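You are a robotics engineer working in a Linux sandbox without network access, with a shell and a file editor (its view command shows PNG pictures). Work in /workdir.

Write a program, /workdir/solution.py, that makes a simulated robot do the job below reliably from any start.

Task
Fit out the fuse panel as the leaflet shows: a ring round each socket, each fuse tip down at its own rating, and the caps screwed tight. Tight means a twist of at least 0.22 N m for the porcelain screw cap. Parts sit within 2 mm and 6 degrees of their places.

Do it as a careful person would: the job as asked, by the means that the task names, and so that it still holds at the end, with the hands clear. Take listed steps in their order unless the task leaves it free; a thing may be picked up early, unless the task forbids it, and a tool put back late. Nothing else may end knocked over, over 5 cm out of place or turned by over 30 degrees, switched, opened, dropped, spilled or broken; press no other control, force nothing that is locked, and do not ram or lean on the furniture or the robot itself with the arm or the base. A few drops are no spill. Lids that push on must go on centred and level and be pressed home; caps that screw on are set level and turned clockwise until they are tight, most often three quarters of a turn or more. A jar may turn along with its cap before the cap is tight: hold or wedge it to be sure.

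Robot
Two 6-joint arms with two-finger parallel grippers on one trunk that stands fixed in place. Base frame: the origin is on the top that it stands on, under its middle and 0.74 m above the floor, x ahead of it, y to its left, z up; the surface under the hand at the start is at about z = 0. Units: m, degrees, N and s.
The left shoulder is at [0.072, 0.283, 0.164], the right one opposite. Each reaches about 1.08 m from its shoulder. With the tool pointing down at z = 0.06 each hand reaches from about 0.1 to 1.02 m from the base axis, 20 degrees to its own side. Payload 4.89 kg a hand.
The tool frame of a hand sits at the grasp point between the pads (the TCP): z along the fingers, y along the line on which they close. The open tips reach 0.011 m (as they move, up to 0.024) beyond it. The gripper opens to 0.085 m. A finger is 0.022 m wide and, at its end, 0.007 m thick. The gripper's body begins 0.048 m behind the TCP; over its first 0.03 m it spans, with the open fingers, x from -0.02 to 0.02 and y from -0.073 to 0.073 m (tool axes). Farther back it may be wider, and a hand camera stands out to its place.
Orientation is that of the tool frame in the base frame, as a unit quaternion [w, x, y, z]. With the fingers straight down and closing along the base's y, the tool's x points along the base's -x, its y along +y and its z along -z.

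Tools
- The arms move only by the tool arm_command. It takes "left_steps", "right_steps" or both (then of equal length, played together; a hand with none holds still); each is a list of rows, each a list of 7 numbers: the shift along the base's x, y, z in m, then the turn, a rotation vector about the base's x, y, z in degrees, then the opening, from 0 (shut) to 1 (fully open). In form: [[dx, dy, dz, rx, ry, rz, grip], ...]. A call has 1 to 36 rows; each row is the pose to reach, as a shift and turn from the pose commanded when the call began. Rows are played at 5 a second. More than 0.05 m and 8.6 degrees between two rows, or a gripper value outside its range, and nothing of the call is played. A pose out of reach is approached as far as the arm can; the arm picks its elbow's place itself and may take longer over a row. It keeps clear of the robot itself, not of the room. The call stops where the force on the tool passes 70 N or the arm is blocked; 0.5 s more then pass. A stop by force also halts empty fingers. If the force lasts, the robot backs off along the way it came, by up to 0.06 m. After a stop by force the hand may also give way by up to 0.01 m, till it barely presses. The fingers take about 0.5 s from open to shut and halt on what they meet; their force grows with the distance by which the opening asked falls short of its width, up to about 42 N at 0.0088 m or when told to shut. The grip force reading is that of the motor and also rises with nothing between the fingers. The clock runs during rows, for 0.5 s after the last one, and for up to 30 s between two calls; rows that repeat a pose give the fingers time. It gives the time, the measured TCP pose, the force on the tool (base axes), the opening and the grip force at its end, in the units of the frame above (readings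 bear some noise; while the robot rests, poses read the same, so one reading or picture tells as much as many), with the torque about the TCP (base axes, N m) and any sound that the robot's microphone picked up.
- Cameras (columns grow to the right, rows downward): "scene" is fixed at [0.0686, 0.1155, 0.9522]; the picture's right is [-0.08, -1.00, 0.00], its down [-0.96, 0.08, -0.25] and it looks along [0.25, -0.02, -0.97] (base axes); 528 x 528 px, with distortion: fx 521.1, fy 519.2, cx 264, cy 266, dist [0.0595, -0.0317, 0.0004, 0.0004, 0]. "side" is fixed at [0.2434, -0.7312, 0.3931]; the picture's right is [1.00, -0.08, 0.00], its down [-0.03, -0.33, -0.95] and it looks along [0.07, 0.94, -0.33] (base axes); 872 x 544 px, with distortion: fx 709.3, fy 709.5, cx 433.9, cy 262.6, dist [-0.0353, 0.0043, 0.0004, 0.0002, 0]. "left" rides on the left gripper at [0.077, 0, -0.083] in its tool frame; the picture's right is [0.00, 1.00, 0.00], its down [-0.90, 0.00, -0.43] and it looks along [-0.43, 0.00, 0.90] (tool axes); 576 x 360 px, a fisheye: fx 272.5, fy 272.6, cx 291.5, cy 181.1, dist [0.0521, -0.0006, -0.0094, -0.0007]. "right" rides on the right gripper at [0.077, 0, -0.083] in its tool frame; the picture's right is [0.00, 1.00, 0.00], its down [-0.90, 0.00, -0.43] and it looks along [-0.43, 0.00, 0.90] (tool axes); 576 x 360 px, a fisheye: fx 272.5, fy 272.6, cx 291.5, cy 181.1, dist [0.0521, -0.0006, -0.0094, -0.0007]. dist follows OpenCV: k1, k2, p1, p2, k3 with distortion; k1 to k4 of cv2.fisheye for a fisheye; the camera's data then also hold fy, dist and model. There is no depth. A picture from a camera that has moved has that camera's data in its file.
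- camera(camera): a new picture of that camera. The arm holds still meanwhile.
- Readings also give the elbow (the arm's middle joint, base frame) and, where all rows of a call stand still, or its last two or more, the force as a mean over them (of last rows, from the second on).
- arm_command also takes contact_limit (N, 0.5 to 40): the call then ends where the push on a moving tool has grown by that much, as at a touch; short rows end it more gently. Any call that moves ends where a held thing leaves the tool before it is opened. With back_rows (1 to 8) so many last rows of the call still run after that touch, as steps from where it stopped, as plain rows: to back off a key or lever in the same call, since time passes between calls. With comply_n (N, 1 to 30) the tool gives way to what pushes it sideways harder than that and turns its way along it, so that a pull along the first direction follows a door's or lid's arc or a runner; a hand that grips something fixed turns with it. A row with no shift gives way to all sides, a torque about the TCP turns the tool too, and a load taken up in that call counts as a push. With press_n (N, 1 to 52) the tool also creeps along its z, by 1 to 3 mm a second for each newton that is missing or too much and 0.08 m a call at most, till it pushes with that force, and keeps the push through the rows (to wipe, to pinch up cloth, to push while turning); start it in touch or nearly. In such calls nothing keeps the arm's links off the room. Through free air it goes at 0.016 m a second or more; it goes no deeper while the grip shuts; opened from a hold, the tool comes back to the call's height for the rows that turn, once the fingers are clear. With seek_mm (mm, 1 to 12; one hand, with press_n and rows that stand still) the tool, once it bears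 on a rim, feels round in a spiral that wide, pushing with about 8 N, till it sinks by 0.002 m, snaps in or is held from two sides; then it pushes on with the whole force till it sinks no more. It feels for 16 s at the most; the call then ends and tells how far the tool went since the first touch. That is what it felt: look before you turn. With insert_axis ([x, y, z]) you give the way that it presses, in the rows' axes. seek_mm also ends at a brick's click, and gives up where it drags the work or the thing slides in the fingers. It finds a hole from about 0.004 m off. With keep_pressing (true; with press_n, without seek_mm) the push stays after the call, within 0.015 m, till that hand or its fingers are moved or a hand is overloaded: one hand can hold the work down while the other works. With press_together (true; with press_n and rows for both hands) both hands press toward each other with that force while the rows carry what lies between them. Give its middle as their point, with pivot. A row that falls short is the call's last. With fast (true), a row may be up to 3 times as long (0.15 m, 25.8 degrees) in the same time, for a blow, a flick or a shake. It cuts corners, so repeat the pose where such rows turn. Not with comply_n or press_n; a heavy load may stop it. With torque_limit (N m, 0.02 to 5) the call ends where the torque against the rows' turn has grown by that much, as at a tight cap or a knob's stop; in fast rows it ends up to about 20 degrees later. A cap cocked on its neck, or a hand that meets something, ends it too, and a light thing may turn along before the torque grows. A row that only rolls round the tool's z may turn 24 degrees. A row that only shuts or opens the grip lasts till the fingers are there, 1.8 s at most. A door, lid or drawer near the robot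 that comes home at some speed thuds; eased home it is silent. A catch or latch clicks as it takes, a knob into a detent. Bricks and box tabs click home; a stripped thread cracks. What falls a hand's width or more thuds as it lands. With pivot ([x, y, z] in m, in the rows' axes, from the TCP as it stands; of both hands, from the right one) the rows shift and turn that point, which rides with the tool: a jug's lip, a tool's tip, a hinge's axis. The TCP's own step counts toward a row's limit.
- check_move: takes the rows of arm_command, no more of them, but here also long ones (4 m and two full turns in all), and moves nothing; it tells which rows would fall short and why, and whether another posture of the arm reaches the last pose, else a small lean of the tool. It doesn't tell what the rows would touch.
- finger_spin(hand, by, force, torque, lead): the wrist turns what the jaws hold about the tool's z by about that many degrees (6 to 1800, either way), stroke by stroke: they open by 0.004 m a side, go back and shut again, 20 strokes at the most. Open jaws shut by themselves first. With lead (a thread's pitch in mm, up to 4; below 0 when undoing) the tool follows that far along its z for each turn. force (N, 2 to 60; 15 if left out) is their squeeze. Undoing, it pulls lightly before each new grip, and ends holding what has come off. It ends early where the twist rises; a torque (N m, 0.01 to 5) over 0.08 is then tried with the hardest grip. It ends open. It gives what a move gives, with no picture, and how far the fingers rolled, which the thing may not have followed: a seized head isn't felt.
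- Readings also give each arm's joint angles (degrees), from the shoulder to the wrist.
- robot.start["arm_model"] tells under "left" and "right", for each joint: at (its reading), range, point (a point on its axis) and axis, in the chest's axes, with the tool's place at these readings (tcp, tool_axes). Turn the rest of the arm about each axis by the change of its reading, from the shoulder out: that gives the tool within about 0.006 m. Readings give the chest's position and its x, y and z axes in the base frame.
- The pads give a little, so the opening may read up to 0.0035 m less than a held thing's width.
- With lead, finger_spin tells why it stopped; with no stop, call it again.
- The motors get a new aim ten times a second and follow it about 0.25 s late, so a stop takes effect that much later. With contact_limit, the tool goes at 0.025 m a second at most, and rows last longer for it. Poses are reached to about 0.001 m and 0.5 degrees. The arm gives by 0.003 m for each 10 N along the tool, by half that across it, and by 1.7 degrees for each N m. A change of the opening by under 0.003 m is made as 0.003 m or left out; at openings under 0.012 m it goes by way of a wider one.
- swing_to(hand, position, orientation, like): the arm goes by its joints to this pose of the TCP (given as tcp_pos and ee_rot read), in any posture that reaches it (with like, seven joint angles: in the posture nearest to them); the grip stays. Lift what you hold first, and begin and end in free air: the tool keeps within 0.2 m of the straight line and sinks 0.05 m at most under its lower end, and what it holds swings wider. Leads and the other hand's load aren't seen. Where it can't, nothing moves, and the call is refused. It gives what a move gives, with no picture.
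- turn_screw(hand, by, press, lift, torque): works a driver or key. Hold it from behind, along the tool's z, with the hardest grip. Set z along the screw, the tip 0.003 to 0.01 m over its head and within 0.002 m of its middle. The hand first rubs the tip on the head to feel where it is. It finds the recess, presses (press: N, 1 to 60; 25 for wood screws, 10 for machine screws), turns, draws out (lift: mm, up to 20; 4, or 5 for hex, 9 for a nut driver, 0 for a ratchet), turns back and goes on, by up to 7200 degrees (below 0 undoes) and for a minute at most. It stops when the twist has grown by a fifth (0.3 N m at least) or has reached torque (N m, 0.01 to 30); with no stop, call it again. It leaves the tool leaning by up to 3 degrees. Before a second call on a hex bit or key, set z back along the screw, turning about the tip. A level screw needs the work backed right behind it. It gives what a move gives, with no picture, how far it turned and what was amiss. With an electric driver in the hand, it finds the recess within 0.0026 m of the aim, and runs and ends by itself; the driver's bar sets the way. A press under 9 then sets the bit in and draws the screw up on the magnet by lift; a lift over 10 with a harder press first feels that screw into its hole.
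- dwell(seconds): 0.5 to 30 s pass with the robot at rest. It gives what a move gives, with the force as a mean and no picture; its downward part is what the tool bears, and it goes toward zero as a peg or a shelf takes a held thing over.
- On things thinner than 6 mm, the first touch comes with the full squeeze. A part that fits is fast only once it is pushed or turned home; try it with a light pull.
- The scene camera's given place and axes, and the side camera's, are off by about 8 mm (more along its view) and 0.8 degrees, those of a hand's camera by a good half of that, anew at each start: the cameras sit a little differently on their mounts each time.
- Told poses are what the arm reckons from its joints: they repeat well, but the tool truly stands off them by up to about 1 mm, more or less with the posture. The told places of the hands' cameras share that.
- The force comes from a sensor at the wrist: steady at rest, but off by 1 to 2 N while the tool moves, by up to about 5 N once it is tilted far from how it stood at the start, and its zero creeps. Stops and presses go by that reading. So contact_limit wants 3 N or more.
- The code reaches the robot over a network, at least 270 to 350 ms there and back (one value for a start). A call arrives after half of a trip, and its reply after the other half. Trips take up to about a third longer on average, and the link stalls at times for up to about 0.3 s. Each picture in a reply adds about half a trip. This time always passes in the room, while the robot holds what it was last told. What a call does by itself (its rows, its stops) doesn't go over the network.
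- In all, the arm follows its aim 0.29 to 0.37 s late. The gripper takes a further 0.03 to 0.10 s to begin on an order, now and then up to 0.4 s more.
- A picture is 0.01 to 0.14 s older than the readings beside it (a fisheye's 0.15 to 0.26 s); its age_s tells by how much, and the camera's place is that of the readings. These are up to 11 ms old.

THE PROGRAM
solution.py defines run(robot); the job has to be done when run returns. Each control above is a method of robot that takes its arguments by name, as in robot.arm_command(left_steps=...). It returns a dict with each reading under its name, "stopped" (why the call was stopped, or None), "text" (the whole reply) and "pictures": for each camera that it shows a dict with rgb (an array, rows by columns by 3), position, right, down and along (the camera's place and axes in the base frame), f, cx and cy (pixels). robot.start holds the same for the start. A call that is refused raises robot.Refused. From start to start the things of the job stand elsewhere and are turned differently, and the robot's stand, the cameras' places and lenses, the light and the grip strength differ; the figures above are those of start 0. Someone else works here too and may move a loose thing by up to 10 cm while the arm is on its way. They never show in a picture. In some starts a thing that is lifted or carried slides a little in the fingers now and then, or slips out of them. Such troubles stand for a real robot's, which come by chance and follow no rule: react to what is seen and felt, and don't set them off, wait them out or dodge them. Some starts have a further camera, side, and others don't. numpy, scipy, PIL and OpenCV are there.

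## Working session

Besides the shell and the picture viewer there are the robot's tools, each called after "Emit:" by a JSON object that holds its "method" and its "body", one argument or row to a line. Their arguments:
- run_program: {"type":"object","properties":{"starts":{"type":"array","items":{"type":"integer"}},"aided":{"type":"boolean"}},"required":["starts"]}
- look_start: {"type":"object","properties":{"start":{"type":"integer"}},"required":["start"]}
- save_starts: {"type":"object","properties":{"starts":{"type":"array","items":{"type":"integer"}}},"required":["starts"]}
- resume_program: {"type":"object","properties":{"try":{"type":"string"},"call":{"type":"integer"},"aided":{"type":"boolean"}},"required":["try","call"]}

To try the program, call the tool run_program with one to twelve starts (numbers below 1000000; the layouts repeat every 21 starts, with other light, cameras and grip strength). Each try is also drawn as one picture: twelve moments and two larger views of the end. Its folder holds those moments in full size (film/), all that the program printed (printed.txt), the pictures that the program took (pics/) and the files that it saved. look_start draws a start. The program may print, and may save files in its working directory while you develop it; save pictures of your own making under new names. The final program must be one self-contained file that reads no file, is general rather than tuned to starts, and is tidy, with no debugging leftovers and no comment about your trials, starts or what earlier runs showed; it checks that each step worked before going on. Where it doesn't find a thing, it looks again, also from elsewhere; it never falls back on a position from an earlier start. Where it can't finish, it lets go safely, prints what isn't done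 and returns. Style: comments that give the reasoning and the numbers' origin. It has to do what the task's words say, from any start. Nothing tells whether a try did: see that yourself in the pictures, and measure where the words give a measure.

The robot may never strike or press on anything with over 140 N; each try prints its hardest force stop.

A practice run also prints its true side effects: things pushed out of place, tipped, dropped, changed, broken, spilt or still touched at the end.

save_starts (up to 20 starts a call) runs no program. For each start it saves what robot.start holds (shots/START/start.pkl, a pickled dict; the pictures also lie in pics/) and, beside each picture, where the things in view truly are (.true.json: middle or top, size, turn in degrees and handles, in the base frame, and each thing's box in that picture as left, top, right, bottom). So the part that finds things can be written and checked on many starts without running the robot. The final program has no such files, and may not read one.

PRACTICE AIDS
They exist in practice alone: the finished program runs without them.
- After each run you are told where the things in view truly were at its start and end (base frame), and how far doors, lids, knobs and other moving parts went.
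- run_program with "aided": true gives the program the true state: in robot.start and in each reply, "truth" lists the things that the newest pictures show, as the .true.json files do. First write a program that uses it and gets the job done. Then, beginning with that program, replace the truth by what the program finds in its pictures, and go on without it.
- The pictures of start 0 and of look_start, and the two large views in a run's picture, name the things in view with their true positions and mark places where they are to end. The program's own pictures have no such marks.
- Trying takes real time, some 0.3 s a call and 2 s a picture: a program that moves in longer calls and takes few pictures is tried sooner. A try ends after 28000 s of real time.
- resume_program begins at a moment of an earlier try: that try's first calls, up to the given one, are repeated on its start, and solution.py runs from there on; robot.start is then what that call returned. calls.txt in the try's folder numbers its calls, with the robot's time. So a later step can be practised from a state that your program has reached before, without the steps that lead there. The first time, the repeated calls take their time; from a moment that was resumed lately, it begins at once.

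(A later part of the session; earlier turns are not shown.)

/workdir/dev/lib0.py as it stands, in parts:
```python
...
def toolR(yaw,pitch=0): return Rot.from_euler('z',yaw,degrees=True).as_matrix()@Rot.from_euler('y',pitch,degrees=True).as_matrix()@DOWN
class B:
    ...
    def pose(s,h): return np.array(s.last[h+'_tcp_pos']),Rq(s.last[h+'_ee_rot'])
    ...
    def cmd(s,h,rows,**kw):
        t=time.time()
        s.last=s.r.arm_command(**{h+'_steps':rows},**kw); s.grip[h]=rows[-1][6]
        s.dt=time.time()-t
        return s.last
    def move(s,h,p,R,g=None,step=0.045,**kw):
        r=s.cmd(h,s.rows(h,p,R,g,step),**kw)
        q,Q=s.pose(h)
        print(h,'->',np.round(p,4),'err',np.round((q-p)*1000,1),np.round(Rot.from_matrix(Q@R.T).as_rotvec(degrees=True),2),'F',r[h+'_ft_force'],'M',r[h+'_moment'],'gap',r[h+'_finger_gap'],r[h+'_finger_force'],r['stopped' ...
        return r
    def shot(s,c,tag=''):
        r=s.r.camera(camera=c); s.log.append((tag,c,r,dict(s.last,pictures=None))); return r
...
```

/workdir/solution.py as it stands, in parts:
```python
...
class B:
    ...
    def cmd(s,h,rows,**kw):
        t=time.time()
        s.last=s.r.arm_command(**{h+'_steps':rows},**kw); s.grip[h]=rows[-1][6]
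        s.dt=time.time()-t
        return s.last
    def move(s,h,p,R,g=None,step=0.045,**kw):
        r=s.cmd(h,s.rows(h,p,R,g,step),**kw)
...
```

Emit:
{"method": "resume_program", "body": {
  "try": "runs/006_start20",
  "call": 105,
  "aided": true
}}

```text
start 20: the program ran to its end; ended at 188 s after 50 calls; force stops 0; side effects: none; picture: runs/007_start20/film.png
truly, at the start (base frame, m): fuse panel middle [0.278, -0.024, 0.027], turned 42.0 degrees; porcelain ring middle [0.147, 0.319, 0.01], turned 108.0 degrees; ten amp fuse middle [0.311, 0.194, 0.029], turned -90.0 degrees; porcelain ring middle [0.311, 0.266, 0.014], turned -90.0 degrees; twenty amp fuse middle [0.381, 0.194, 0.029], turned -90.0 degrees; porcelain ring middle [0.381, 0.266, 0.014], turned -90.0 degrees; twenty-five amp fuse middle [0.241, 0.194, 0.029], turned -90.0 degrees; porcelain screw cap middle [0.227, -0.246, 0.025], turned 89.0 degrees; porcelain screw cap middle [0.297, -0.248, 0.025], turned 89.0 degrees; porcelain screw cap middle [0.367, -0.249, 0.025], turned 89.0 degrees; box of crimp lugs middle [0.738, -0.015, 0.2], turned -91.0 degrees; box of terminals middle [0.748, -0.169, 0.215], turned -90.0 degrees; fuse panel leaflet middle [0.557, -0.032, 0.133], turned -91.0 degrees; box of crimp lugs middle [0.738, -0.016, 0.16], turned -90.0 degrees; box of terminals middle [0.748, -0.167, 0.165], turned -91.0 degrees; box of crimp lugs middle [0.738, 0.417, 0.16], turned -91.0 degrees
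truly, at the end (base frame, m): fuse panel middle [0.278, -0.024, 0.027], turned 42.0 degrees; porcelain ring middle [0.147, 0.319, 0.01], turned 108.0 degrees; ten amp fuse middle [0.311, 0.194, 0.029], turned -90.0 degrees; porcelain ring middle [0.277, -0.024, 0.042], turned -138.0 degrees; twenty amp fuse middle [0.278, -0.024, 0.041], turned -49.0 degrees; porcelain ring middle [0.381, 0.266, 0.014], turned -90.0 degrees; twenty-five amp fuse middle [0.241, 0.194, 0.029], turned -90.0 degrees; porcelain screw cap middle [0.228, -0.246, 0.025], turned 89.0 degrees; porcelain screw cap middle [0.278, -0.024, 0.063], turned 158.0 degrees; porcelain screw cap middle [0.367, -0.249, 0.025], turned 89.0 degrees; fuse cap tray middle [0.297, -0.248, 0.006], turned -91.0 degrees; fuse panel leaflet middle [0.557, -0.032, 0.133], turned -91.0 degrees; fuse tray middle [0.311, 0.23, 0.014], turned -90.0 degrees
.042], -138.0, 0), ('p fuse', [0.278, -0.024, 0.041], -48.0, 0), ('ew cap', [0.278, -0.024, 0.064], -10.0, 0)]
156.2 [0.2778, -0.0243, 0.0816] F [-0.1, -0.5, 0.7] M [0.07, -0.02, 0.01] q6 173.8 0.0468 None []
160.2 [0.2779, -0.024, 0.0799] F [-0.3, -0.3, 0.5] M [0.03, -0.06, 0.01] q6 -126.0 0.0468 None []
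162.4 [0.2778, -0.0243, 0.08] F [-0.2, -0.5, 0.8] M [0.03, -0.02, -0.01] q6 -125.9 0.0347 None []
    [(' panel', [0.278, -0.024, 0.027], 42.0, 0), ('n ring', [0.277, -0.024, 0.042], -138.0, 0), ('p fuse', [0.278, -0.024, 0.041], -48.0, 0), ('ew cap', [0.278, -0.024, 0.064], -10.0, 0)]
165.2 [0.2778, -0.0243, 0.0795] F [-0.6, -1.3, 6.0] M [-0.01, 0.02, 0.04] q6 -66.1 0.0347 None []
167.5 [0.2779, -0.0243, 0.079] F [0.4, 0.0, 3.3] M [-0.04, 0.01, 0.05] q6 -6.4 0.0347 None []
169.7 [0.2779, -0.0243, 0.0785] F [0.3, -0.9, 3.2] M [0.27, 0.0, 0.05] q6 54.1 0.0347 None []
171.3 [0.2778, -0.0244, 0.0781] F [0.6, 0.9, 0.5] M [0.0, 0.0, -0.06] q6 68.6 0.0344 stopped in row 4 (right hand): the torque grew by the amount asked; the commanded pose is now the measured one []
    [(' panel', [0.278, -0.024, 0.027], 42.0, 0), ('n ring', [0.277, -0.024, 0.042], -138.0, 0), ('p fuse', [0.278, -0.024, 0.041], -48.0, 0), ('ew cap', [0.278, -0.024, 0.063], 165.0, 0)]
175.4 [0.2778, -0.0244, 0.0781] F [-0.2, -0.3, 0.5] M [0.12, -0.02, -0.05] q6 68.3 0.0344 None []
177.3 [0.2778, -0.0244, 0.0781] F [0.0, 0.2, 0.5] M [0.07, 0.09, 0.06] q6 70.1 0.0344 None []
179.2 [0.2778, -0.0244, 0.0781] F [0.4, 1.2, 0.7] M [0.04, -0.04, 0.17] q6 72.2 0.0344 None []
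181.0 [0.2778, -0.0244, 0.078] F [0.2, -0.4, 0.7] M [-0.02, -0.11, 0.23] q6 74.0 0.0344 None []
182.8 [0.2778, -0.0244, 0.078] F [1.1, 1.2, 0.4] M [-0.35, -0.02, 0.29] q6 75.8 0.0344 None []
    [(' panel', [0.278, -0.024, 0.027], 42.0, 0), ('n ring', [0.277, -0.024, 0.042], -138.0, 0), ('p fuse', [0.278, -0.024, 0.041], -49.0, 0), ('ew cap', [0.278, -0.024, 0.063], 158.0, 0)]
184.8 [0.2777, -0.0244, 0.078] F [-0.1, -0.1, 0.4] M [0.01, 0.0, 0.0] q6 76.4 0.0473 None []
    [(' panel', [0.278, -0.024, 0.027], 42.0, 0), ('n ring', [0.277, -0.024, 0.042], -138.0, 0), ('p fuse', [0.278, -0.024, 0.041], -49.0, 0), ('ew cap', [0.278, -0.024, 0.063], 158.0, 0)]
186.6 [0.2775, -0.0246, 0.118] F [0.0, -0.2, -0.1] M [0.02, 0.02, 0.0] q6 76.4 0.0473 None []
    [(' panel', [0.278, -0.024, 0.027], 42.0, 0), ('n ring', [0.277, -0.024, 0.042], -138.0, 0), ('p fuse', [0.278, -0.024, 0.041], -49.0, 0), ('ew cap', [0.278, -0.024, 0.063], 158.0, 0)]
```

```bash
cd /workdir; head -26 runs/007_start20/printed.txt | sed "s/(' panel.*'ew cap',//" | cut -c1-200
```

```text
99.3 [0.2787, -0.0244, 0.0929] F [-0.4, -0.6, 1.0] M [0.05, -0.05, 0.01] q6 -126.4 0.0347 None []
101.0 [0.2787, -0.0244, 0.0928] F [-1.4, -1.6, 6.3] M [0.02, -0.03, 0.01] q6 -126.4 0.0347 None []
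    [ [0.278, -0.024, 0.072], 169.0, 0)]
103.9 [0.2781, -0.0247, 0.0921] F [-1.8, -5.1, 6.8] M [0.0, 0.0, 0.06] q6 -66.2 0.0347 None []
106.1 [0.2774, -0.0248, 0.0918] F [-4.7, -1.0, 4.2] M [0.07, 0.01, 0.04] q6 -6.1 0.0347 None []
108.4 [0.2773, -0.024, 0.0913] F [-4.5, -1.0, 6.6] M [0.05, -0.02, 0.06] q6 53.9 0.0347 None []
110.7 [0.2777, -0.0237, 0.0908] F [-0.4, 3.0, 2.4] M [0.04, -0.01, 0.04] q6 113.7 0.0347 None []
112.9 [0.2783, -0.0237, 0.0901] F [-1.7, 1.3, 5.5] M [0.04, -0.07, 0.04] q6 173.5 0.0347 None []
    [ [0.278, -0.024, 0.069], -131.0, 0)]
115.4 [0.2782, -0.0236, 0.0901] F [-0.5, -0.7, 0.7] M [0.09, -0.08, 0.01] q6 173.7 0.0468 None []
119.5 [0.2784, -0.024, 0.088] F [-0.3, -0.4, 0.7] M [0.04, -0.03, 0.01] q6 -126.1 0.0468 None []
121.6 [0.2783, -0.0244, 0.0882] F [-0.3, -0.6, 0.9] M [0.01, -0.03, 0.01] q6 -126.0 0.0347 None []
    [ [0.278, -0.024, 0.069], -131.0, 0)]
124.3 [0.278, -0.0245, 0.0877] F [-1.3, -1.6, 5.7] M [-0.01, 0.0, 0.05] q6 -66.2 0.0347 None []
126.6 [0.2776, -0.0245, 0.0872] F [-1.4, -1.4, 5.8] M [0.05, -0.01, 0.07] q6 -6.1 0.0347 None []
128.8 [0.2774, -0.0242, 0.0868] F [-4.8, -1.1, 6.5] M [0.01, -0.06, 0.05] q6 53.8 0.0347 None []
131.0 [0.2776, -0.024, 0.0863] F [-1.1, -1.3, 5.7] M [0.06, -0.01, 0.05] q6 114.0 0.0347 None []
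133.3 [0.278, -0.0239, 0.0857] F [-1.0, -1.4, 6.3] M [0.03, 0.03, 0.06] q6 173.8 0.0347 None []
    [ [0.278, -0.024, 0.067], -71.0, 0)]
135.7 [0.2779, -0.0239, 0.0856] F [-0.2, -0.2, 0.6] M [0.03, -0.02, 0.03] q6 173.8 0.0468 None []
139.9 [0.2781, -0.0237, 0.084] F [-0.2, -0.4, 0.3] M [0.05, -0.02, 0.01] q6 -126.0 0.0468 None []
142.1 [0.2781, -0.0242, 0.0841] F [-0.2, -0.4, 0.4] M [0.02, -0.04, 0.0] q6 -125.8 0.0347 None []
    [ [0.278, -0.024, 0.067], -71.0, 0)]
144.9 [0.278, -0.0244, 0.0836] F [-1.1, -1.7, 5.9] M [-0.01, 0.03, 0.06] q6 -66.3 0.0347 None []
147.1 [0.2779, -0.0244, 0.0831] F [-0.7, -0.9, 3.4] M [-0.03, 0.0, 0.06] q6 -6.1 0.0347 None []
149.3 [0.2777, -0.0244, 0.0828] F [-1.7, -0.9, 6.0] M [-0.06, 0.03, 0.05] q6 54.0 0.0347 None []
```

```bash
cd /workdir; tail -12 runs/007_start20/calls.txt | head -8; cat dev/lib0.py - > solution.py <<'E'
def run(robot):
    b=B.__new__(B); b.r=robot; b.log=[]; b.grip={'right':0,'left':1}; H='right'
    b.cmd(H,[[0,0,0,0,0,0,0]])
    def show():
        r=b.last; print(r['time'],r['right_tcp_pos'],'F',r['right_ft_force'],'M',r['right_moment'],'q6',r['right_joint angles'][6],r['right_finger_gap'],r['stopped'],[k+': '+str(r[k]) for k in r if not k.startswith(('left','right','chest','time','stopped','text','truth','pictures'))])
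    def tr():
        r=b.shot('side'); print('   ',[(t['centre'],t['yaw']) for t in r['truth'] if t['name']=='fuse panel' or (t['centre'][2]>.055 and t['centre'][0]<.4 and abs(t['centre'][1])<.15)])
    show()
    for k in range(12):
        b.cmd(H,[[0,0,0,0,0,-1.*j,0] for j in range(1,3)]+[[0,0,0,0,0,-2.,0]]*3); show()
        if k%3==2: tr()
    b.cmd(H,[[0,0,0,0,0,0,.55]]); show(); tr()
    b.cmd(H,[[0,0,0.04,0,0,0,.55]]); show()
    a=np.radians(42); ax=np.array([np.cos(a),np.sin(a),0]); n=np.array([-ax[1],ax[0],0]); S=np.array([.278,-.024,0])-.075*ax
    b.move(H,S+n*.04+[0,0,.13],toolR(42),0); b.move(H,S+n*.04+[0,0,.068],toolR(42),0)
    for k in range(3):
        b.move(H,b.pose(H)[0]-n*(.021 if k==0 else .004),toolR(42),0,step=.002); tr()
        if abs(b.last['right_ft_force'][1])>20: break
E
```

```text
144 173.7 s dwell
145 175.4 s arm_command
146 177.3 s arm_command
147 179.2 s arm_command
148 181.0 s arm_command
149 182.8 s arm_command
150 183.2 s camera
151 184.8 s arm_command
```

Emit:
{"method": "resume_program", "body": {
  "try": "runs/007_start20",
  "call": 150,
  "aided": true
}}

```text
start 20: the program ran to its end; ended at 229 s after 28 calls; force stops 0; side effects: fb board is still touched; picture: runs/008_start20/film.png
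truly, at the start (base frame, m): fuse panel middle [0.278, -0.024, 0.027], turned 42.0 degrees; porcelain ring middle [0.147, 0.319, 0.01], turned 108.0 degrees; ten amp fuse middle [0.311, 0.194, 0.029], turned -90.0 degrees; porcelain ring middle [0.311, 0.266, 0.014], turned -90.0 degrees; twenty amp fuse middle [0.381, 0.194, 0.029], turned -90.0 degrees; porcelain ring middle [0.381, 0.266, 0.014], turned -90.0 degrees; twenty-five amp fuse middle [0.241, 0.194, 0.029], turned -90.0 degrees; porcelain screw cap middle [0.227, -0.246, 0.025], turned 89.0 degrees; porcelain screw cap middle [0.297, -0.248, 0.025], turned 89.0 degrees; porcelain screw cap middle [0.367, -0.249, 0.025], turned 89.0 degrees; box of crimp lugs middle [0.738, -0.015, 0.2], turned -91.0 degrees; box of terminals middle [0.748, -0.169, 0.215], turned -90.0 degrees; fuse panel leaflet middle [0.557, -0.032, 0.133], turned -91.0 degrees; box of crimp lugs middle [0.738, -0.016, 0.16], turned -90.0 degrees; box of terminals middle [0.748, -0.167, 0.165], turned -91.0 degrees; box of crimp lugs middle [0.738, 0.417, 0.16], turned -91.0 degrees
truly, at the end (base frame, m): fuse panel middle [0.28, -0.028, 0.027], turned 44.0 degrees; porcelain ring middle [0.147, 0.319, 0.01], turned 108.0 degrees; ten amp fuse middle [0.311, 0.194, 0.029], turned -90.0 degrees; porcelain ring middle [0.28, -0.028, 0.042], turned -136.0 degrees; porcelain ring middle [0.381, 0.266, 0.014], turned -90.0 degrees; twenty-five amp fuse middle [0.241, 0.194, 0.029], turned -90.0 degrees; porcelain screw cap middle [0.228, -0.246, 0.025], turned 89.0 degrees; porcelain screw cap middle [0.28, -0.028, 0.063], turned 151.0 degrees; porcelain screw cap middle [0.367, -0.249, 0.025], turned 89.0 degrees; fuse cap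 tray middle [0.297, -0.248, 0.006], turned -91.0 degrees; fuse tray middle [0.311, 0.23, 0.014], turned -90.0 degrees; fuse panel leaflet middle [0.557, -0.032, 0.133], turned -91.0 degrees
M [-0.05, 0.17, 0.28] q6 79.9 0.0339 None []
190.7 [0.2778, -0.0242, 0.0782] F [-0.9, -1.7, 2.5] M [0.17, 0.13, 0.36] q6 81.7 0.0339 None []
    [([0.278, -0.024, 0.027], 42.0), ([0.278, -0.024, 0.063], 155.0)]
193.2 [0.2778, -0.0242, 0.0782] F [0.6, 0.6, 0.5] M [0.02, -0.24, 0.53] q6 83.5 0.0344 None []
195.4 [0.2777, -0.0242, 0.0782] F [-0.4, 0.4, 0.4] M [-0.12, -0.1, 0.66] q6 85.4 0.0344 None []
197.5 [0.2777, -0.0241, 0.0782] F [2.4, 0.9, 0.3] M [-0.21, 0.05, 0.63] q6 87.3 0.0344 None []
    [([0.278, -0.024, 0.027], 42.0), ([0.278, -0.024, 0.063], 152.0)]
200.1 [0.2777, -0.0241, 0.0781] F [1.6, 0.5, 0.3] M [-0.15, -0.06, 0.68] q6 89.0 0.0344 None []
202.2 [0.2776, -0.0239, 0.0781] F [-2.4, -2.1, 4.6] M [0.11, 0.06, 0.81] q6 91.3 0.0344 None []
204.2 [0.2776, -0.024, 0.0781] F [-0.1, -0.7, 0.5] M [0.15, -0.16, 0.65] q6 93.3 0.0344 None []
    [([0.278, -0.024, 0.027], 42.0), ([0.278, -0.024, 0.063], 149.0)]
206.8 [0.2776, -0.0239, 0.0781] F [-0.3, 2.7, 0.1] M [0.2, -0.17, 0.67] q6 95.2 0.0347 None []
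208.9 [0.2776, -0.024, 0.0781] F [0.6, 0.0, 0.6] M [0.15, -0.15, 0.61] q6 97.1 0.0347 None []
211.8 [0.2776, -0.0239, 0.0781] F [0.4, 0.7, 0.4] M [-0.14, 0.19, 0.56] q6 99.6 0.0347 None []
    [([0.278, -0.024, 0.027], 42.0), ([0.278, -0.024, 0.063], 148.0)]
214.7 [0.2779, -0.0246, 0.0786] F [-0.1, 0.1, 0.1] M [-0.01, 0.0, -0.01] q6 100.3 0.0468 None []
    [([0.278, -0.024, 0.027], 42.0), ([0.278, -0.024, 0.063], 149.0)]
216.5 [0.2776, -0.0247, 0.1184] F [0.0, 0.1, 0.0] M [-0.03, -0.02, -0.02] q6 100.3 0.0468 None []
right -> [ 0.1955 -0.0445  0.13  ] err [0.2 0.4 0.2] [ 0.11  0.04 -0.06] F [0.4, 0.1, 0.2] M [-0.02, 0.06, 0.0] gap 0.0 31.2 None [] t 220.1 2.6
right -> [ 0.1955 -0.0445  0.068 ] err [ 0.  -0.1  0.2] [-0.19  0.17 -0.06] F [-0.2, -0.1, 0.7] M [0.04, -0.04, 0.02] gap 0.0 31.3 None [] t 221.5 1.0
right -> [ 0.2096 -0.0602  0.0682] err [-2.7  2.3  2.2] [0.36 0.02 0.31] F [-11.2, 9.0, 6.5] M [0.03, 0.14, -0.06] gap 0.0 31.1 None [] t 224.7 3.3
    [([0.279, -0.027, 0.027], 43.0), ([0.279, -0.027, 0.063], 150.0)]
right -> [ 0.2096 -0.0609  0.0704] err [-1.1  1.   1. ] [ 0.11  0.04 -0.16] F [-13.8, 11.1, 10.2] M [0.07, 0.13, -0.15] gap 0.0 31.4 None [] t 226.6 2.1
    [([0.28, -0.028, 0.027], 44.0), ([0.28, -0.028, 0.063], 151.0)]
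right -> [ 0.2112 -0.0629  0.0714] err [ 1.4 -0.3  1. ] [-0.04  0.11 -0.06] F [-13.2, 6.9, 14.2] M [-0.03, 0.15, -0.11] gap 0.0 32.0 None [] t 228.6 2.8
    [([0.28, -0.028, 0.027], 44.0), ([0.28, -0.028, 0.063], 151.0)]
```

```bash
cd /workdir; head -17 runs/008_start20/printed.txt | cut -c1-170
```

```text
184.6 [0.2779, -0.0244, 0.0782] F [-0.6, -1.2, 1.7] M [0.28, 0.03, 0.08] q6 76.0 0.0344 None []
186.6 [0.2779, -0.0244, 0.0782] F [1.3, 2.3, 0.5] M [-0.27, -0.04, 0.34] q6 77.7 0.0344 None []
188.7 [0.2778, -0.0243, 0.0782] F [0.3, -0.6, 0.4] M [-0.05, 0.17, 0.28] q6 79.9 0.0339 None []
190.7 [0.2778, -0.0242, 0.0782] F [-0.9, -1.7, 2.5] M [0.17, 0.13, 0.36] q6 81.7 0.0339 None []
    [([0.278, -0.024, 0.027], 42.0), ([0.278, -0.024, 0.063], 155.0)]
193.2 [0.2778, -0.0242, 0.0782] F [0.6, 0.6, 0.5] M [0.02, -0.24, 0.53] q6 83.5 0.0344 None []
195.4 [0.2777, -0.0242, 0.0782] F [-0.4, 0.4, 0.4] M [-0.12, -0.1, 0.66] q6 85.4 0.0344 None []
197.5 [0.2777, -0.0241, 0.0782] F [2.4, 0.9, 0.3] M [-0.21, 0.05, 0.63] q6 87.3 0.0344 None []
    [([0.278, -0.024, 0.027], 42.0), ([0.278, -0.024, 0.063], 152.0)]
200.1 [0.2777, -0.0241, 0.0781] F [1.6, 0.5, 0.3] M [-0.15, -0.06, 0.68] q6 89.0 0.0344 None []
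202.2 [0.2776, -0.0239, 0.0781] F [-2.4, -2.1, 4.6] M [0.11, 0.06, 0.81] q6 91.3 0.0344 None []
204.2 [0.2776, -0.024, 0.0781] F [-0.1, -0.7, 0.5] M [0.15, -0.16, 0.65] q6 93.3 0.0344 None []
    [([0.278, -0.024, 0.027], 42.0), ([0.278, -0.024, 0.063], 149.0)]
206.8 [0.2776, -0.0239, 0.0781] F [-0.3, 2.7, 0.1] M [0.2, -0.17, 0.67] q6 95.2 0.0347 None []
208.9 [0.2776, -0.024, 0.0781] F [0.6, 0.0, 0.6] M [0.15, -0.15, 0.61] q6 97.1 0.0347 None []
211.8 [0.2776, -0.0239, 0.0781] F [0.4, 0.7, 0.4] M [-0.14, 0.19, 0.56] q6 99.6 0.0347 None []
    [([0.278, -0.024, 0.027], 42.0), ([0.278, -0.024, 0.063], 148.0)]
```

```bash
cd /workdir; cat > dev/collect.py <<'E'
import numpy as np, pickle, time
from scipy.spatial.transform import Rotation as Rot
DOWN=np.diag([-1.,1.,-1.])
def Rq(q): return Rot.from_quat([q[1],q[2],q[3],q[0]]).as_matrix()
def toolR(yaw,pitch=0): return Rot.from_euler('ZY',[yaw,pitch],degrees=True).as_matrix()@DOWN
def fk(model,q,chest=(0,0,0.164)):
    p=np.array(model['tcp'],float); R=np.array(model['tool_axes'],float).T
    for k in range(6,-1,-1):
        a=np.array(model['axis'][k],float)
        if not a.any(): continue
        T=Rot.from_rotvec(a/np.linalg.norm(a)*np.radians(q[k]-model['at'][k])).as_matrix(); o=np.array(model['point'][k])
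        p=o+T@(p-o); R=T@R
    return p+chest,R
def quat(R):
    x,y,z,w=Rot.from_matrix(R).as_quat(); return [float(w),float(x),float(y),float(z)]
LOG=[]
class Hand:
    def __init__(s,robot,side):
        s.r=robot; s.side=side; s.s=1 if side=='left' else -1; s.take(robot.start); s.grip=1.; s.base=np.array([.06,.42*s.s]); s.parked=False
    def take(s,r):
        s.last=r; g=lambda k:r[s.side+'_'+k]
        s.pos=np.array(g('tcp_pos')); s.R=Rq(g('ee_rot')); s.q=g('joint angles'); s.F=np.array(g('ft_force')); s.M=np.array(g('moment')); s.gap=g('finger_gap'); s.stopped=r['stopped']
        y=s.R[:,1]; yaw=np.degrees(np.arctan2(-y[0],y[1])); rough=s.s*(s.q[6]-s.q[0]); s.yaw=rough+(yaw-rough+180)%360-180
        h=np.array([np.cos(np.radians(yaw)),np.sin(np.radians(yaw)),0]); s.pitch=np.degrees(np.arctan2(-s.R[:,2]@h,-s.R[2,2]))
        extra=[k+': '+str(r[k]) for k in r if not k.startswith(('left','right','chest','time','stopped','text','truth','pictures','arm_model'))]
        if extra or (s.stopped and 'as much as was asked' not in s.stopped and 'torque grew' not in s.stopped): print('!!',r['time'],s.stopped,extra,s.pos,s.gap)
    def heading(s,p):
        d=np.array(p[:2])-s.base; return np.degrees(np.arctan2(d[1],d[0])+s.s*np.arcsin(min(1,.134/np.hypot(*d))))
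    def cmd(s,rows,**kw):
        s.take(s.r.arm_command(**{s.side+'_steps':[[float(v) for v in r] for r in rows]},**kw)); s.grip=rows[-1][6]
    def rows(s,way,g=None,step=.045):
        g=s.grip if g is None else g
        a=np.array([*s.pos,s.yaw,s.pitch]); out=[]; prev=np.zeros(3)
        for w in way:
            b=np.array([*w,0][:5],float); d=b-a
            n=int(max(1,np.ceil(np.linalg.norm(d[:3])/step),np.ceil(np.hypot(d[3],d[4])/7.8)))
            for k in range(1,n+1):
                c=a+d*k/n; rv=Rot.from_matrix(toolR(c[3],c[4])@s.R.T).as_rotvec(degrees=True); L=np.linalg.norm(rv)
                if L>90: rv=min(rv,rv*(1-360/L),key=lambda v:np.linalg.norm(v-prev))
                prev=rv; out.append([*(c[:3]-s.pos),*rv,g])
            a=b
        return out
    def go(s,*way,g=None,step=.045,**kw):
        rows=s.rows(way,g,step)
        if len(rows)>36:
            if len(way)>1:
                for w in way: s.go(w,g=g,step=step,**kw)
            else:
                a=np.array([*s.pos,s.yaw,s.pitch]); b=np.array([*way[0],0][:5]); s.go((a+b)/2,g=g,step=step,**kw); s.go(b,g=g,step=step,**kw)
            return
        s.cmd(rows,**kw)
    def fine(s,w):
        e=[np.round((s.pos-w[:3])*1000,1)]
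        for k in range(2):
            if np.linalg.norm(s.pos[:2]-w[:2])<.0003: break
            s.go(w); e.append(np.round((s.pos-w[:3])*1000,1))
        print('   fine',*e)
    def can(s,*way):
        return 'every row' in s.r.check_move(**{s.side+'_steps':[[float(v) for v in r] for r in s.rows(way,step=9)][:36]})['text']
    def jaws(s,g): s.cmd([[0,0,0,0,0,0,g]])
    def swing(s,q):
        p,R=fk(s.r.start['arm_model'][s.side],q)
        s.take(s.r.swing_to(hand=s.side,position=[float(v) for v in p],orientation=quat(R),like=[float(v) for v in q]))
    PARK=([-5,-15,0,90,75,90,0],[-60,-10,0,65,55,90,0],[-100,-5,0,50,45,90,0],[-145,0,0,45,45,90,0])
    def park(s):
        for q in s.PARK: s.swing(q)
    def unpark(s):
        for q in s.PARK[-2::-1]: s.swing(q)
    def look(s,tag):
        r=s.r.camera(camera=s.side); LOG.append(dict(tag=tag,side=s.side,pic=r['pictures'][s.side],truth=r.get('truth'),pos=s.pos.copy(),R=s.R.copy(),gap=s.gap,time=s.last['time']))
        for t in r.get('truth',[]):
            if t['name'] in T or 'ring' in t['name'] or 'cap' in t['name']: pass
        return r.get('truth',[])
T={}
def named(truth,name): return [t for t in truth if t['name']==name]
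def near(truth,name,p):
    c=named(truth,name); return min(c,key=lambda t:np.linalg.norm(np.array(t['centre'])-p)) if c else None
NAMES=['ten amp fuse','twenty amp fuse','twenty-five amp fuse']
class Job:
    def __init__(s,robot):
        s.r=robot; s.L=Hand(robot,'left'); s.R=Hand(robot,'right'); s.pan=named(robot.start['truth'],'fuse panel')[0]; s.T0=robot.start['truth']
    def sock(s,i):
        a=np.radians(s.pan['yaw']); return np.array(s.pan['centre'][:2])+(i-1)*.075*np.array([np.cos(a),np.sin(a)])
    def seepanel(s,tr):
        p=named(tr,'fuse panel')
        if p:
            if np.linalg.norm(np.array(p[0]['centre'])-s.pan['centre'])>.002: print('!! PANEL MOVED',s.pan,p[0],s.h.last['time'])
            s.pan=p[0]
    def begin(s,h):
        s.h=h; y=-h.s
        h.go([.33,h.pos[1],max(h.pos[2],.3),0]); h.go([.26,0,.24,0]); s.seepanel(h.look('survey'))
        S=s.sock(1); m=h.heading(S)
        for d,z in ((-110,.13),(0,.11),(110,.13)) if h.s<0 else ((110,.13),(0,.11),(-110,.13)):
            h.go([*S,z,m+d]); s.seepanel(h.look('calib'))
        h.go([*S,.2,m]); h.go([.26,.2*y,.24,30*y]); s.T0=h.look('survey')
    def pickyaw(s,p,want):
        m=s.h.heading(p); return min((want+180*k for k in range(-3,4)),key=lambda a:abs(a-m*.6))
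    def fetch(s,name,t,dz,gap,want,carry):
        h=s.h
        for attempt in range(3):
            c=np.array(t['centre']); z=c[2]+dz; yaw=s.pickyaw(c,want); pitch=0
            ob=np.array([.06,-.42*h.s])-c[:2]
            if np.hypot(*ob)<.2: yaw=np.degrees(np.arctan2(ob[1],ob[0])); pitch=-6 if np.hypot(*ob)<.15 else 0
            up=-toolR(yaw,pitch)[:,2]; G=np.array([*c[:2],z]); A=G+up*.06
            h.go([*h.pos[:2],max(h.pos[2],.12),h.yaw,h.pitch],[*(G+up*(.12-z)),yaw,pitch],[*A,yaw,pitch],g=gap/.085)
            t2=near(h.look('pre '+name),name,c)
            if t2 is None or np.linalg.norm(np.array(t2['centre'])-c)>.003:
                print('!! MOVED',name,c,t2,h.last['time'])
                if t2 is None or t2['tilt']>10: return None
                t=t2; continue
            h.go([*G,yaw,pitch],step=.02,contact_limit=8)
            h.jaws(0); tr=h.look('grip '+name); t2=near(tr,name,c); print(name,'grip',h.gap,h.last[h.side+'_finger_force'],h.pos,t2 and t2['centre'])
            if h.gap<gap-.02:
                print('!! MISSED'); h.jaws(gap/.085); h.go([*G[:2],.2,yaw]); t=near(h.look('missed'),name,c); print(t)
                if t is None: return None
                continue
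            return G+up*(carry-z),yaw,pitch,h.R.T@(np.array(t2['centre'] if t2 else c)-h.pos)
    def bring(s,name,t,dz,gap,want,carry,i,zc,yaw2=None):
        h=s.h
        for attempt in range(3):
            f=s.fetch(name,t,dz,gap,want,carry)
            if f is None: return False
            U,yaw,pitch,off=f
            S=s.sock(i); y2=s.pickyaw(S,s.pan['yaw']) if yaw2 is None else h.heading(S)+yaw2
            h.go([*U,yaw,pitch],[*S,carry,y2,pitch])
            tr=h.look('over '+name); s.seepanel(tr); t2=near(tr,name,h.pos)
            o2=h.R.T@(np.array(t2['centre'])-h.pos) if t2 else np.ones(3)
            if np.linalg.norm(o2-off)>.0018 or abs(t2['tilt'])>2: print('!! SLID',name,np.round(off*1000,1),np.round(o2*1000,1),t2 and (t2['centre'],t2['tilt']),h.gap,h.last['time'])
            if np.linalg.norm(o2)>.06 or h.gap<gap-.02:
                s.r.dwell(seconds=2); h.go([*h.pos[:2],.2,h.yaw],g=1); t=near(h.look('dropped '+name),name,h.pos-[0,0,.2]); print('!! DROPPED',t)
                if t is None or 10<t['tilt']<170: return False
                continue
            if np.linalg.norm(o2-off)<.0018: o2=np.array([off[0]*0,0,off[2]]) if pitch==0 else off
            R=toolR(y2,pitch); P=np.array([*s.sock(i),zc])-R@o2
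            w=np.array([*(P+[0,0,.028]),y2,pitch]); h.go(w); h.fine(w)
            h.go([*(P-[0,0,.004]),y2,pitch],step=.005,contact_limit=4)
            t3=near(h.look('down '+name),name,h.pos); print('   down',np.round((h.pos-P)*1000,1),h.F,bool(h.stopped),t3 and (t3['centre'],t3['tilt']))
            return True
    def leave(s,name,gap):
        h=s.h; h.jaws(gap/.085); h.go([*h.pos[:2],.125,h.yaw,h.pitch]); tr=h.look('done '+name); s.seepanel(tr); t=near(tr,name,h.pos-[0,0,.08]); print('   done',t and (t['centre'],t['tilt']),h.last['time'])
    def screw(s,i):
        h=s.h; z0=h.pos[2]; tot=0
        for stroke in range(7):
            S=s.sock(i); lo=h.heading(S)-160; y0=h.yaw
            n=int((h.yaw-lo)/20); fast=min(n,int((1020-tot)/20))
            if fast>0: h.cmd([[0,0,0,0,0,-20*j,0] for j in range(1,fast+1)],press_n=5,torque_limit=.2)
            hit=h.stopped
            while not hit and h.yaw-lo>10:
                n=min(36,int((h.yaw-lo)/4)); h.cmd([[0,0,0,0,0,-4*j,0] for j in range(1,n+1)],press_n=4,torque_limit=.12); hit=h.stopped
            tot+=y0-h.yaw; print('   stroke',round(tot),round((z0-h.pos[2])*1000,1),h.F,h.M,bool(hit))
            if hit:
                out=[]
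                for k in range(14):
                    h.cmd([[0,0,0,0,0,-1.5,0]]+[[0,0,0,0,0,-3,0]]*3); out.append(float(h.M[2]))
                    if h.M[2]>.4: break
                print('   tight',out,round((z0-h.pos[2])*1000,1))
                if h.M[2]>.3: return
            back=h.heading(S)+160-h.yaw; n=int(np.ceil(back/23)); d=[*(S-h.pos[:2]),0]
            h.cmd([[0,0,0,0,0,0,.55]]+[[0,0,0,0,0,back*j/n,.55] for j in range(1,n+1)]+[[0,0,0,0,0,back,0]])
    def run(s):
        s.L.park(); s.begin(s.R)
        rings=sorted(named(s.T0,'porcelain ring'),key=lambda t:t['centre'][0])
        for i,t in enumerate(rings):
            if s.bring('porcelain ring',t,.017,.060,90,.125,i,.042): s.leave('porcelain ring',.058)
        for i,n in enumerate(NAMES):
            if s.bring(n,named(s.T0,n)[0],.030,.040,90,.145,i,.048): s.leave(n,.034)
        s.R.go([.33,-.1,.3,0]); s.R.park(); s.L.unpark(); s.begin(s.L)
        for i,t in enumerate(named(s.T0,'porcelain screw cap')):
            if s.bring('porcelain screw cap',t,.02,.05,90,.145,i,.072,155): s.screw(i); s.leave('porcelain screw cap',.047)
def run(robot):
    try: Job(robot).run()
    finally: pickle.dump(LOG,open('log.pkl','wb'))
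E
cp dev/collect.py solution.py
```

```text
(no output)
```

Emit:
{"method": "run_program", "body": {
  "starts": [20],
  "aided": true
}}

```text
start 20: the program ran to its end; ended at 476 s after 214 calls; force stops 0; side effects: none; picture: runs/009_start20/film.png
truly, at the start (base frame, m): fuse panel middle [0.278, -0.024, 0.027], turned 42.0 degrees; porcelain ring middle [0.147, 0.319, 0.01], turned 108.0 degrees; ten amp fuse middle [0.311, 0.194, 0.029], turned -90.0 degrees; porcelain ring middle [0.311, 0.266, 0.014], turned -90.0 degrees; twenty amp fuse middle [0.381, 0.194, 0.029], turned -90.0 degrees; porcelain ring middle [0.381, 0.266, 0.014], turned -90.0 degrees; twenty-five amp fuse middle [0.241, 0.194, 0.029], turned -90.0 degrees; porcelain screw cap middle [0.227, -0.246, 0.025], turned 89.0 degrees; porcelain screw cap middle [0.297, -0.248, 0.025], turned 89.0 degrees; porcelain screw cap middle [0.367, -0.249, 0.025], turned 89.0 degrees; box of crimp lugs middle [0.738, -0.015, 0.2], turned -91.0 degrees; box of terminals middle [0.748, -0.169, 0.215], turned -90.0 degrees; fuse panel leaflet middle [0.557, -0.032, 0.133], turned -91.0 degrees; box of crimp lugs middle [0.738, -0.016, 0.16], turned -90.0 degrees; box of terminals middle [0.748, -0.167, 0.165], turned -91.0 degrees; box of crimp lugs middle [0.738, 0.417, 0.16], turned -91.0 degrees
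truly, at the end (base frame, m): fuse panel middle [0.277, -0.023, 0.027], turned 41.0 degrees; porcelain ring middle [0.218, -0.075, 0.042], turned 17.0 degrees; ten amp fuse middle [0.218, -0.075, 0.041], turned -140.0 degrees; porcelain ring middle [0.278, -0.023, 0.042], turned -138.0 degrees; twenty amp fuse middle [0.277, -0.023, 0.041], turned -139.0 degrees; porcelain ring middle [0.335, 0.028, 0.042], turned -139.0 degrees; twenty-five amp fuse middle [0.335, 0.028, 0.041], turned -138.0 degrees; porcelain screw cap middle [0.219, -0.075, 0.063], turned 35.0 degrees; porcelain screw cap middle [0.277, -0.023, 0.063], turned -89.0 degrees; porcelain screw cap middle [0.336, 0.028, 0.063], turned -31.0 degrees; fuse panel leaflet middle [0.557, -0.032, 0.133], turned -91.0 degrees; fuse tray middle [0.311, 0.23, 0.014], turned -90.0 degrees; fuse cap tray middle [0.297, -0.248, 0.006], turned -91.0 degrees; box of crimp lugs middle [0.738, -0.016, 0.16], turned -90.0 degrees; box of wood screws middle [0.733, 0.126, 0.17], turned -91.0 degrees; box of crimp lugs middle [0.738, -0.015, 0.2], turned -91.0 degrees
 [-0.2 -0.6  0. ] True ([0.223, -0.074, 0.066], 0)
   done ([0.22, -0.076, 0.041], 0) 124.7
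twenty amp fuse grip 0.0213 42.7 [0.3814 0.1937 0.0594] [0.381, 0.194, 0.029]
   fine [-0.2  0.5  0.4] [ 0.1 -0.5 -0.1] [ 0.1  0.7 -0.3]
   down [ 0.2  0.2 -0. ] [-0.3 -0.2  1.1] True ([0.278, -0.024, 0.049], 1)
   done ([0.278, -0.024, 0.041], 0) 147.6
twenty-five amp fuse grip 0.0213 43.1 [0.2414 0.1936 0.0592] [0.241, 0.194, 0.029]
   fine [-0.   0.4  0.2] [-0.1  0.4  0.3] [-0.1 -0.5  0.2]
   down [0.8 0.4 2.8] [1.  0.2 0.2] True ([0.335, 0.027, 0.051], 1)
   done ([0.336, 0.028, 0.041], 0) 170.2
porcelain screw cap grip 0.0347 43.2 [ 0.2264 -0.246   0.0455] [0.226, -0.246, 0.025]
   fine [ 0.5 -0.2  0.4] [ 0.4 -0.2  0.2] [-0.6 -0.3 -0.3]
   down [-0.2 -0.2  2.8] [0.2 0.5 0.1] True ([0.221, -0.074, 0.075], 2)
   stroke 312 3.9 [-6.2 -2.9  1.7] [-0.16  0.16  0.05] False
   stroke 632 8.4 [-6.5 -3.   3.2] [-0.04  0.09  0.05] False
   stroke 952 13.2 [-9.8  1.5  6.4] [-0.09  0.23  0.05] False
   stroke 1272 17.4 [-7.  -3.9  2.4] [ 0.27 -0.07  0.04] False
   stroke 1317 19.1 [-0.7  1.4 -0.7] [-0.08 -0.06 -0.15] True
   tight [0.27, 0.28, 0.5] 19.2
   done ([0.219, -0.075, 0.063], 0) 304.0
porcelain screw cap grip 0.0347 42.6 [ 0.2973 -0.2487  0.0455] [0.296, -0.248, 0.025]
!! SLID porcelain screw cap [ 0.7 -1.4 20.5] [ 1.1  1.3 20.3] ([0.277, -0.024, 0.124], 0) 0.0347 323.2
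   fine [ 0.2 -0.   0.3]
   down [-0.5  0.1 -0.2] [ 0.3 -0.2  0.7] True ([0.278, -0.023, 0.072], 0)
   stroke 312 2.8 [-4.  -2.9  4. ] [-0.14  0.11  0.05] False
   stroke 632 7.4 [-3.7 -2.   4.6] [-0.09  0.11  0.05] False
   stroke 953 12.5 [-3.6 -1.   4.1] [-0.12  0.02  0.04] False
   stroke 1089 15.7 [ 0.  -0.7 -0.7] [-0.06 -0.06 -0.17] True
   tight [0.06, 0.37, 0.51] 15.9
   done ([0.278, -0.023, 0.063], 0) 375.8
porcelain screw cap grip 0.0347 43.2 [ 0.367  -0.249   0.0454] [0.366, -0.249, 0.025]
!! SLID porcelain screw cap [-0.  -1.1 20.4] [-0.2  0.7 20.3] ([0.334, 0.026, 0.124], 1) 0.0347 393.4
   fine [-0.5  0.4  0.8] [ 0.7 -0.7 -0.7] [-0.7  0.4  0.4]
   down [0.5 0.2 2.5] [0.3 2.  0.3] True ([0.335, 0.026, 0.075], 1)
   stroke 312 0.1 [0.6 1.6 3.7] [-0.23 -0.05  0.05] False
   stroke 632 3.7 [6.9 5.7 0.4] [-0.02 -0.21  0.03] False
   stroke 951 7.2 [5.6 9.1 2.6] [-0.34 -0.03  0.04] False
   stroke 1267 11.3 [ 7.6 10.3  3.7] [-0.31 -0.11  0.03] False
   stroke 1398 13.5 [ 0.   2.6 -0.5] [-0.2   0.08 -0.11] True
   tight [0.3, 0.36, 0.25, 0.41] 13.6
   done ([0.336, 0.028, 0.063], 0) 475.2
```

```bash
cd /workdir; head -32 runs/009_start20/printed.txt | cut -c1-200
```

```text
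porcelain ring grip 0.0476 42.8 [0.1471 0.3193 0.0268] [0.147, 0.319, 0.01]
   fine [ 0.1 -0.4  0.1] [-0.3  0.5 -0.1] [-0.1  0.5 -0.3]
   down [ 0.8 -0.3 20.8] [-0.9  0.2 -0.2] True ([0.223, -0.075, 0.064], 6)
   done ([0.222, -0.075, 0.057], 18) 55.7
porcelain ring grip 0.0479 42.3 [0.3116 0.2659 0.0311] [0.312, 0.266, 0.014]
   fine [0.4 0.5 0.3] [ 0.4  0.6 -0.1] [-0.4 -0.5  0. ]
   down [ 0.4  0.3 -0.6] [-0.1 -0.2  1.2] True ([0.278, -0.024, 0.042], 0)
   done ([0.278, -0.024, 0.042], 0) 79.8
porcelain ring grip 0.0479 42.3 [0.3807 0.2655 0.0312] [0.381, 0.266, 0.014]
   fine [0.8 0.2 1. ] [-0.6  0.3 -0.1] [ 0.1  0.  -0.1]
   down [ 0.8  0.2 20.2] [ 0.7 -0.1  0.5] True ([0.335, 0.027, 0.063], 0)
   done ([0.336, 0.027, 0.042], 0) 102.5
ten amp fuse grip 0.0213 43.1 [0.3108 0.1934 0.0592] [0.311, 0.194, 0.029]
   fine [0.6 0.4 0.6] [-0.6  0.6 -0.3] [ 0.7 -0.4  0.6]
   down [ 0.1 -0.2 17.8] [-0.2 -0.6  0. ] True ([0.223, -0.074, 0.066], 0)
   done ([0.22, -0.076, 0.041], 0) 124.7
twenty amp fuse grip 0.0213 42.7 [0.3814 0.1937 0.0594] [0.381, 0.194, 0.029]
   fine [-0.2  0.5  0.4] [ 0.1 -0.5 -0.1] [ 0.1  0.7 -0.3]
   down [ 0.2  0.2 -0. ] [-0.3 -0.2  1.1] True ([0.278, -0.024, 0.049], 1)
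   done ([0.278, -0.024, 0.041], 0) 147.6
twenty-five amp fuse grip 0.0213 43.1 [0.2414 0.1936 0.0592] [0.241, 0.194, 0.029]
   fine [-0.   0.4  0.2] [-0.1  0.4  0.3] [-0.1 -0.5  0.2]
   down [0.8 0.4 2.8] [1.  0.2 0.2] True ([0.335, 0.027, 0.051], 1)
   done ([0.336, 0.028, 0.041], 0) 170.2
porcelain screw cap grip 0.0347 43.2 [ 0.2264 -0.246   0.0455] [0.226, -0.246, 0.025]
   fine [ 0.5 -0.2  0.4] [ 0.4 -0.2  0.2] [-0.6 -0.3 -0.3]
   down [-0.2 -0.2  2.8] [0.2 0.5 0.1] True ([0.221, -0.074, 0.075], 2)
   stroke 312 3.9 [-6.2 -2.9  1.7] [-0.16  0.16  0.05] False
   stroke 632 8.4 [-6.5 -3.   3.2] [-0.04  0.09  0.05] False
   stroke 952 13.2 [-9.8  1.5  6.4] [-0.09  0.23  0.05] False
   stroke 1272 17.4 [-7.  -3.9  2.4] [ 0.27 -0.07  0.04] False
   stroke 1317 19.1 [-0.7  1.4 -0.7] [-0.08 -0.06 -0.15] True
```

```bash
cd /workdir; python3 - <<'E'
s=open('dev/collect.py').read()
s=s.replace("(i-1)*.075","(i-1)*.078")
s=s.replace("s.take(robot.start); s.grip=1.;","s.take(robot.start); s.sync(); s.grip=1.;")
s=s.replace("    def heading(s,p):","    def sync(s): s.ap=s.pos.copy(); s.aR=s.R.copy()\n    def heading(s,p):")
s=s.replace("**kw)); s.grip=rows[-1][6]\n","""**kw)); s.grip=rows[-1][6]
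        s.ap=s.ap+rows[-1][:3]; s.aR=Rot.from_rotvec(rows[-1][3:6],degrees=True).as_matrix()@s.aR
        if s.stopped or 'press_n' in kw or np.linalg.norm(s.ap-s.pos)>.002: s.sync()
        else:
            s.ap+=.3*(s.pos-s.ap); s.aR=Rot.from_rotvec(.3*Rot.from_matrix(s.R@s.aR.T).as_rotvec()).as_matrix()@s.aR
""")
s=s.replace("a=np.array([*s.pos,s.yaw,s.pitch]); out=[]","a=np.array([*s.ap,s.yaw,s.pitch]); out=[]").replace("toolR(c[3],c[4])@s.R.T","toolR(c[3],c[4])@s.aR.T").replace("out.append([*(c[:3]-s.pos)","out.append([*(c[:3]-s.ap)")
s=s.replace("like=[float(v) for v in q]))","like=[float(v) for v in q])); s.sync()")
s=s.replace("h.go(w); h.fine(w)","h.go(w); print('   fine',np.round((h.pos-w[:3])*1000,1))")
s=s.replace("s.screw(i); s.leave('porcelain screw cap',.047)","h=s.h; h.cmd([[0,0,0,0,0,-20*j,0] for j in range(1,7)],press_n=5,torque_limit=.2); s.leave('porcelain screw cap',.047)")
s=s.replace(">.0018 or abs(t2['tilt'])>2",">.003 or abs(t2['tilt'])>2").replace("if np.linalg.norm(o2-off)<.0018","if np.linalg.norm(o2-off)<.003")
s=s.replace("    try: Job(robot).run()\n    finally: pickle.dump(LOG,open('log.pkl','wb'))","    t=time.time()\n    try: Job(robot).run()\n    finally:\n        pickle.dump(LOG,open('log.pkl','wb')); print(('.'*79+'\\n')*0,'wall',t,time.time()-t)")
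# keep the tool reply short: the details go to a file
s=s.replace("LOG=[]\n","LOG=[]\nimport builtins\ndef print(*a):\n    with open('notes.txt','a') as f: builtins.print(*a,file=f)\n")
open('dev/collect.py','w').write(s)
E
cp dev/collect.py solution.py
```

```text
(no output)
```

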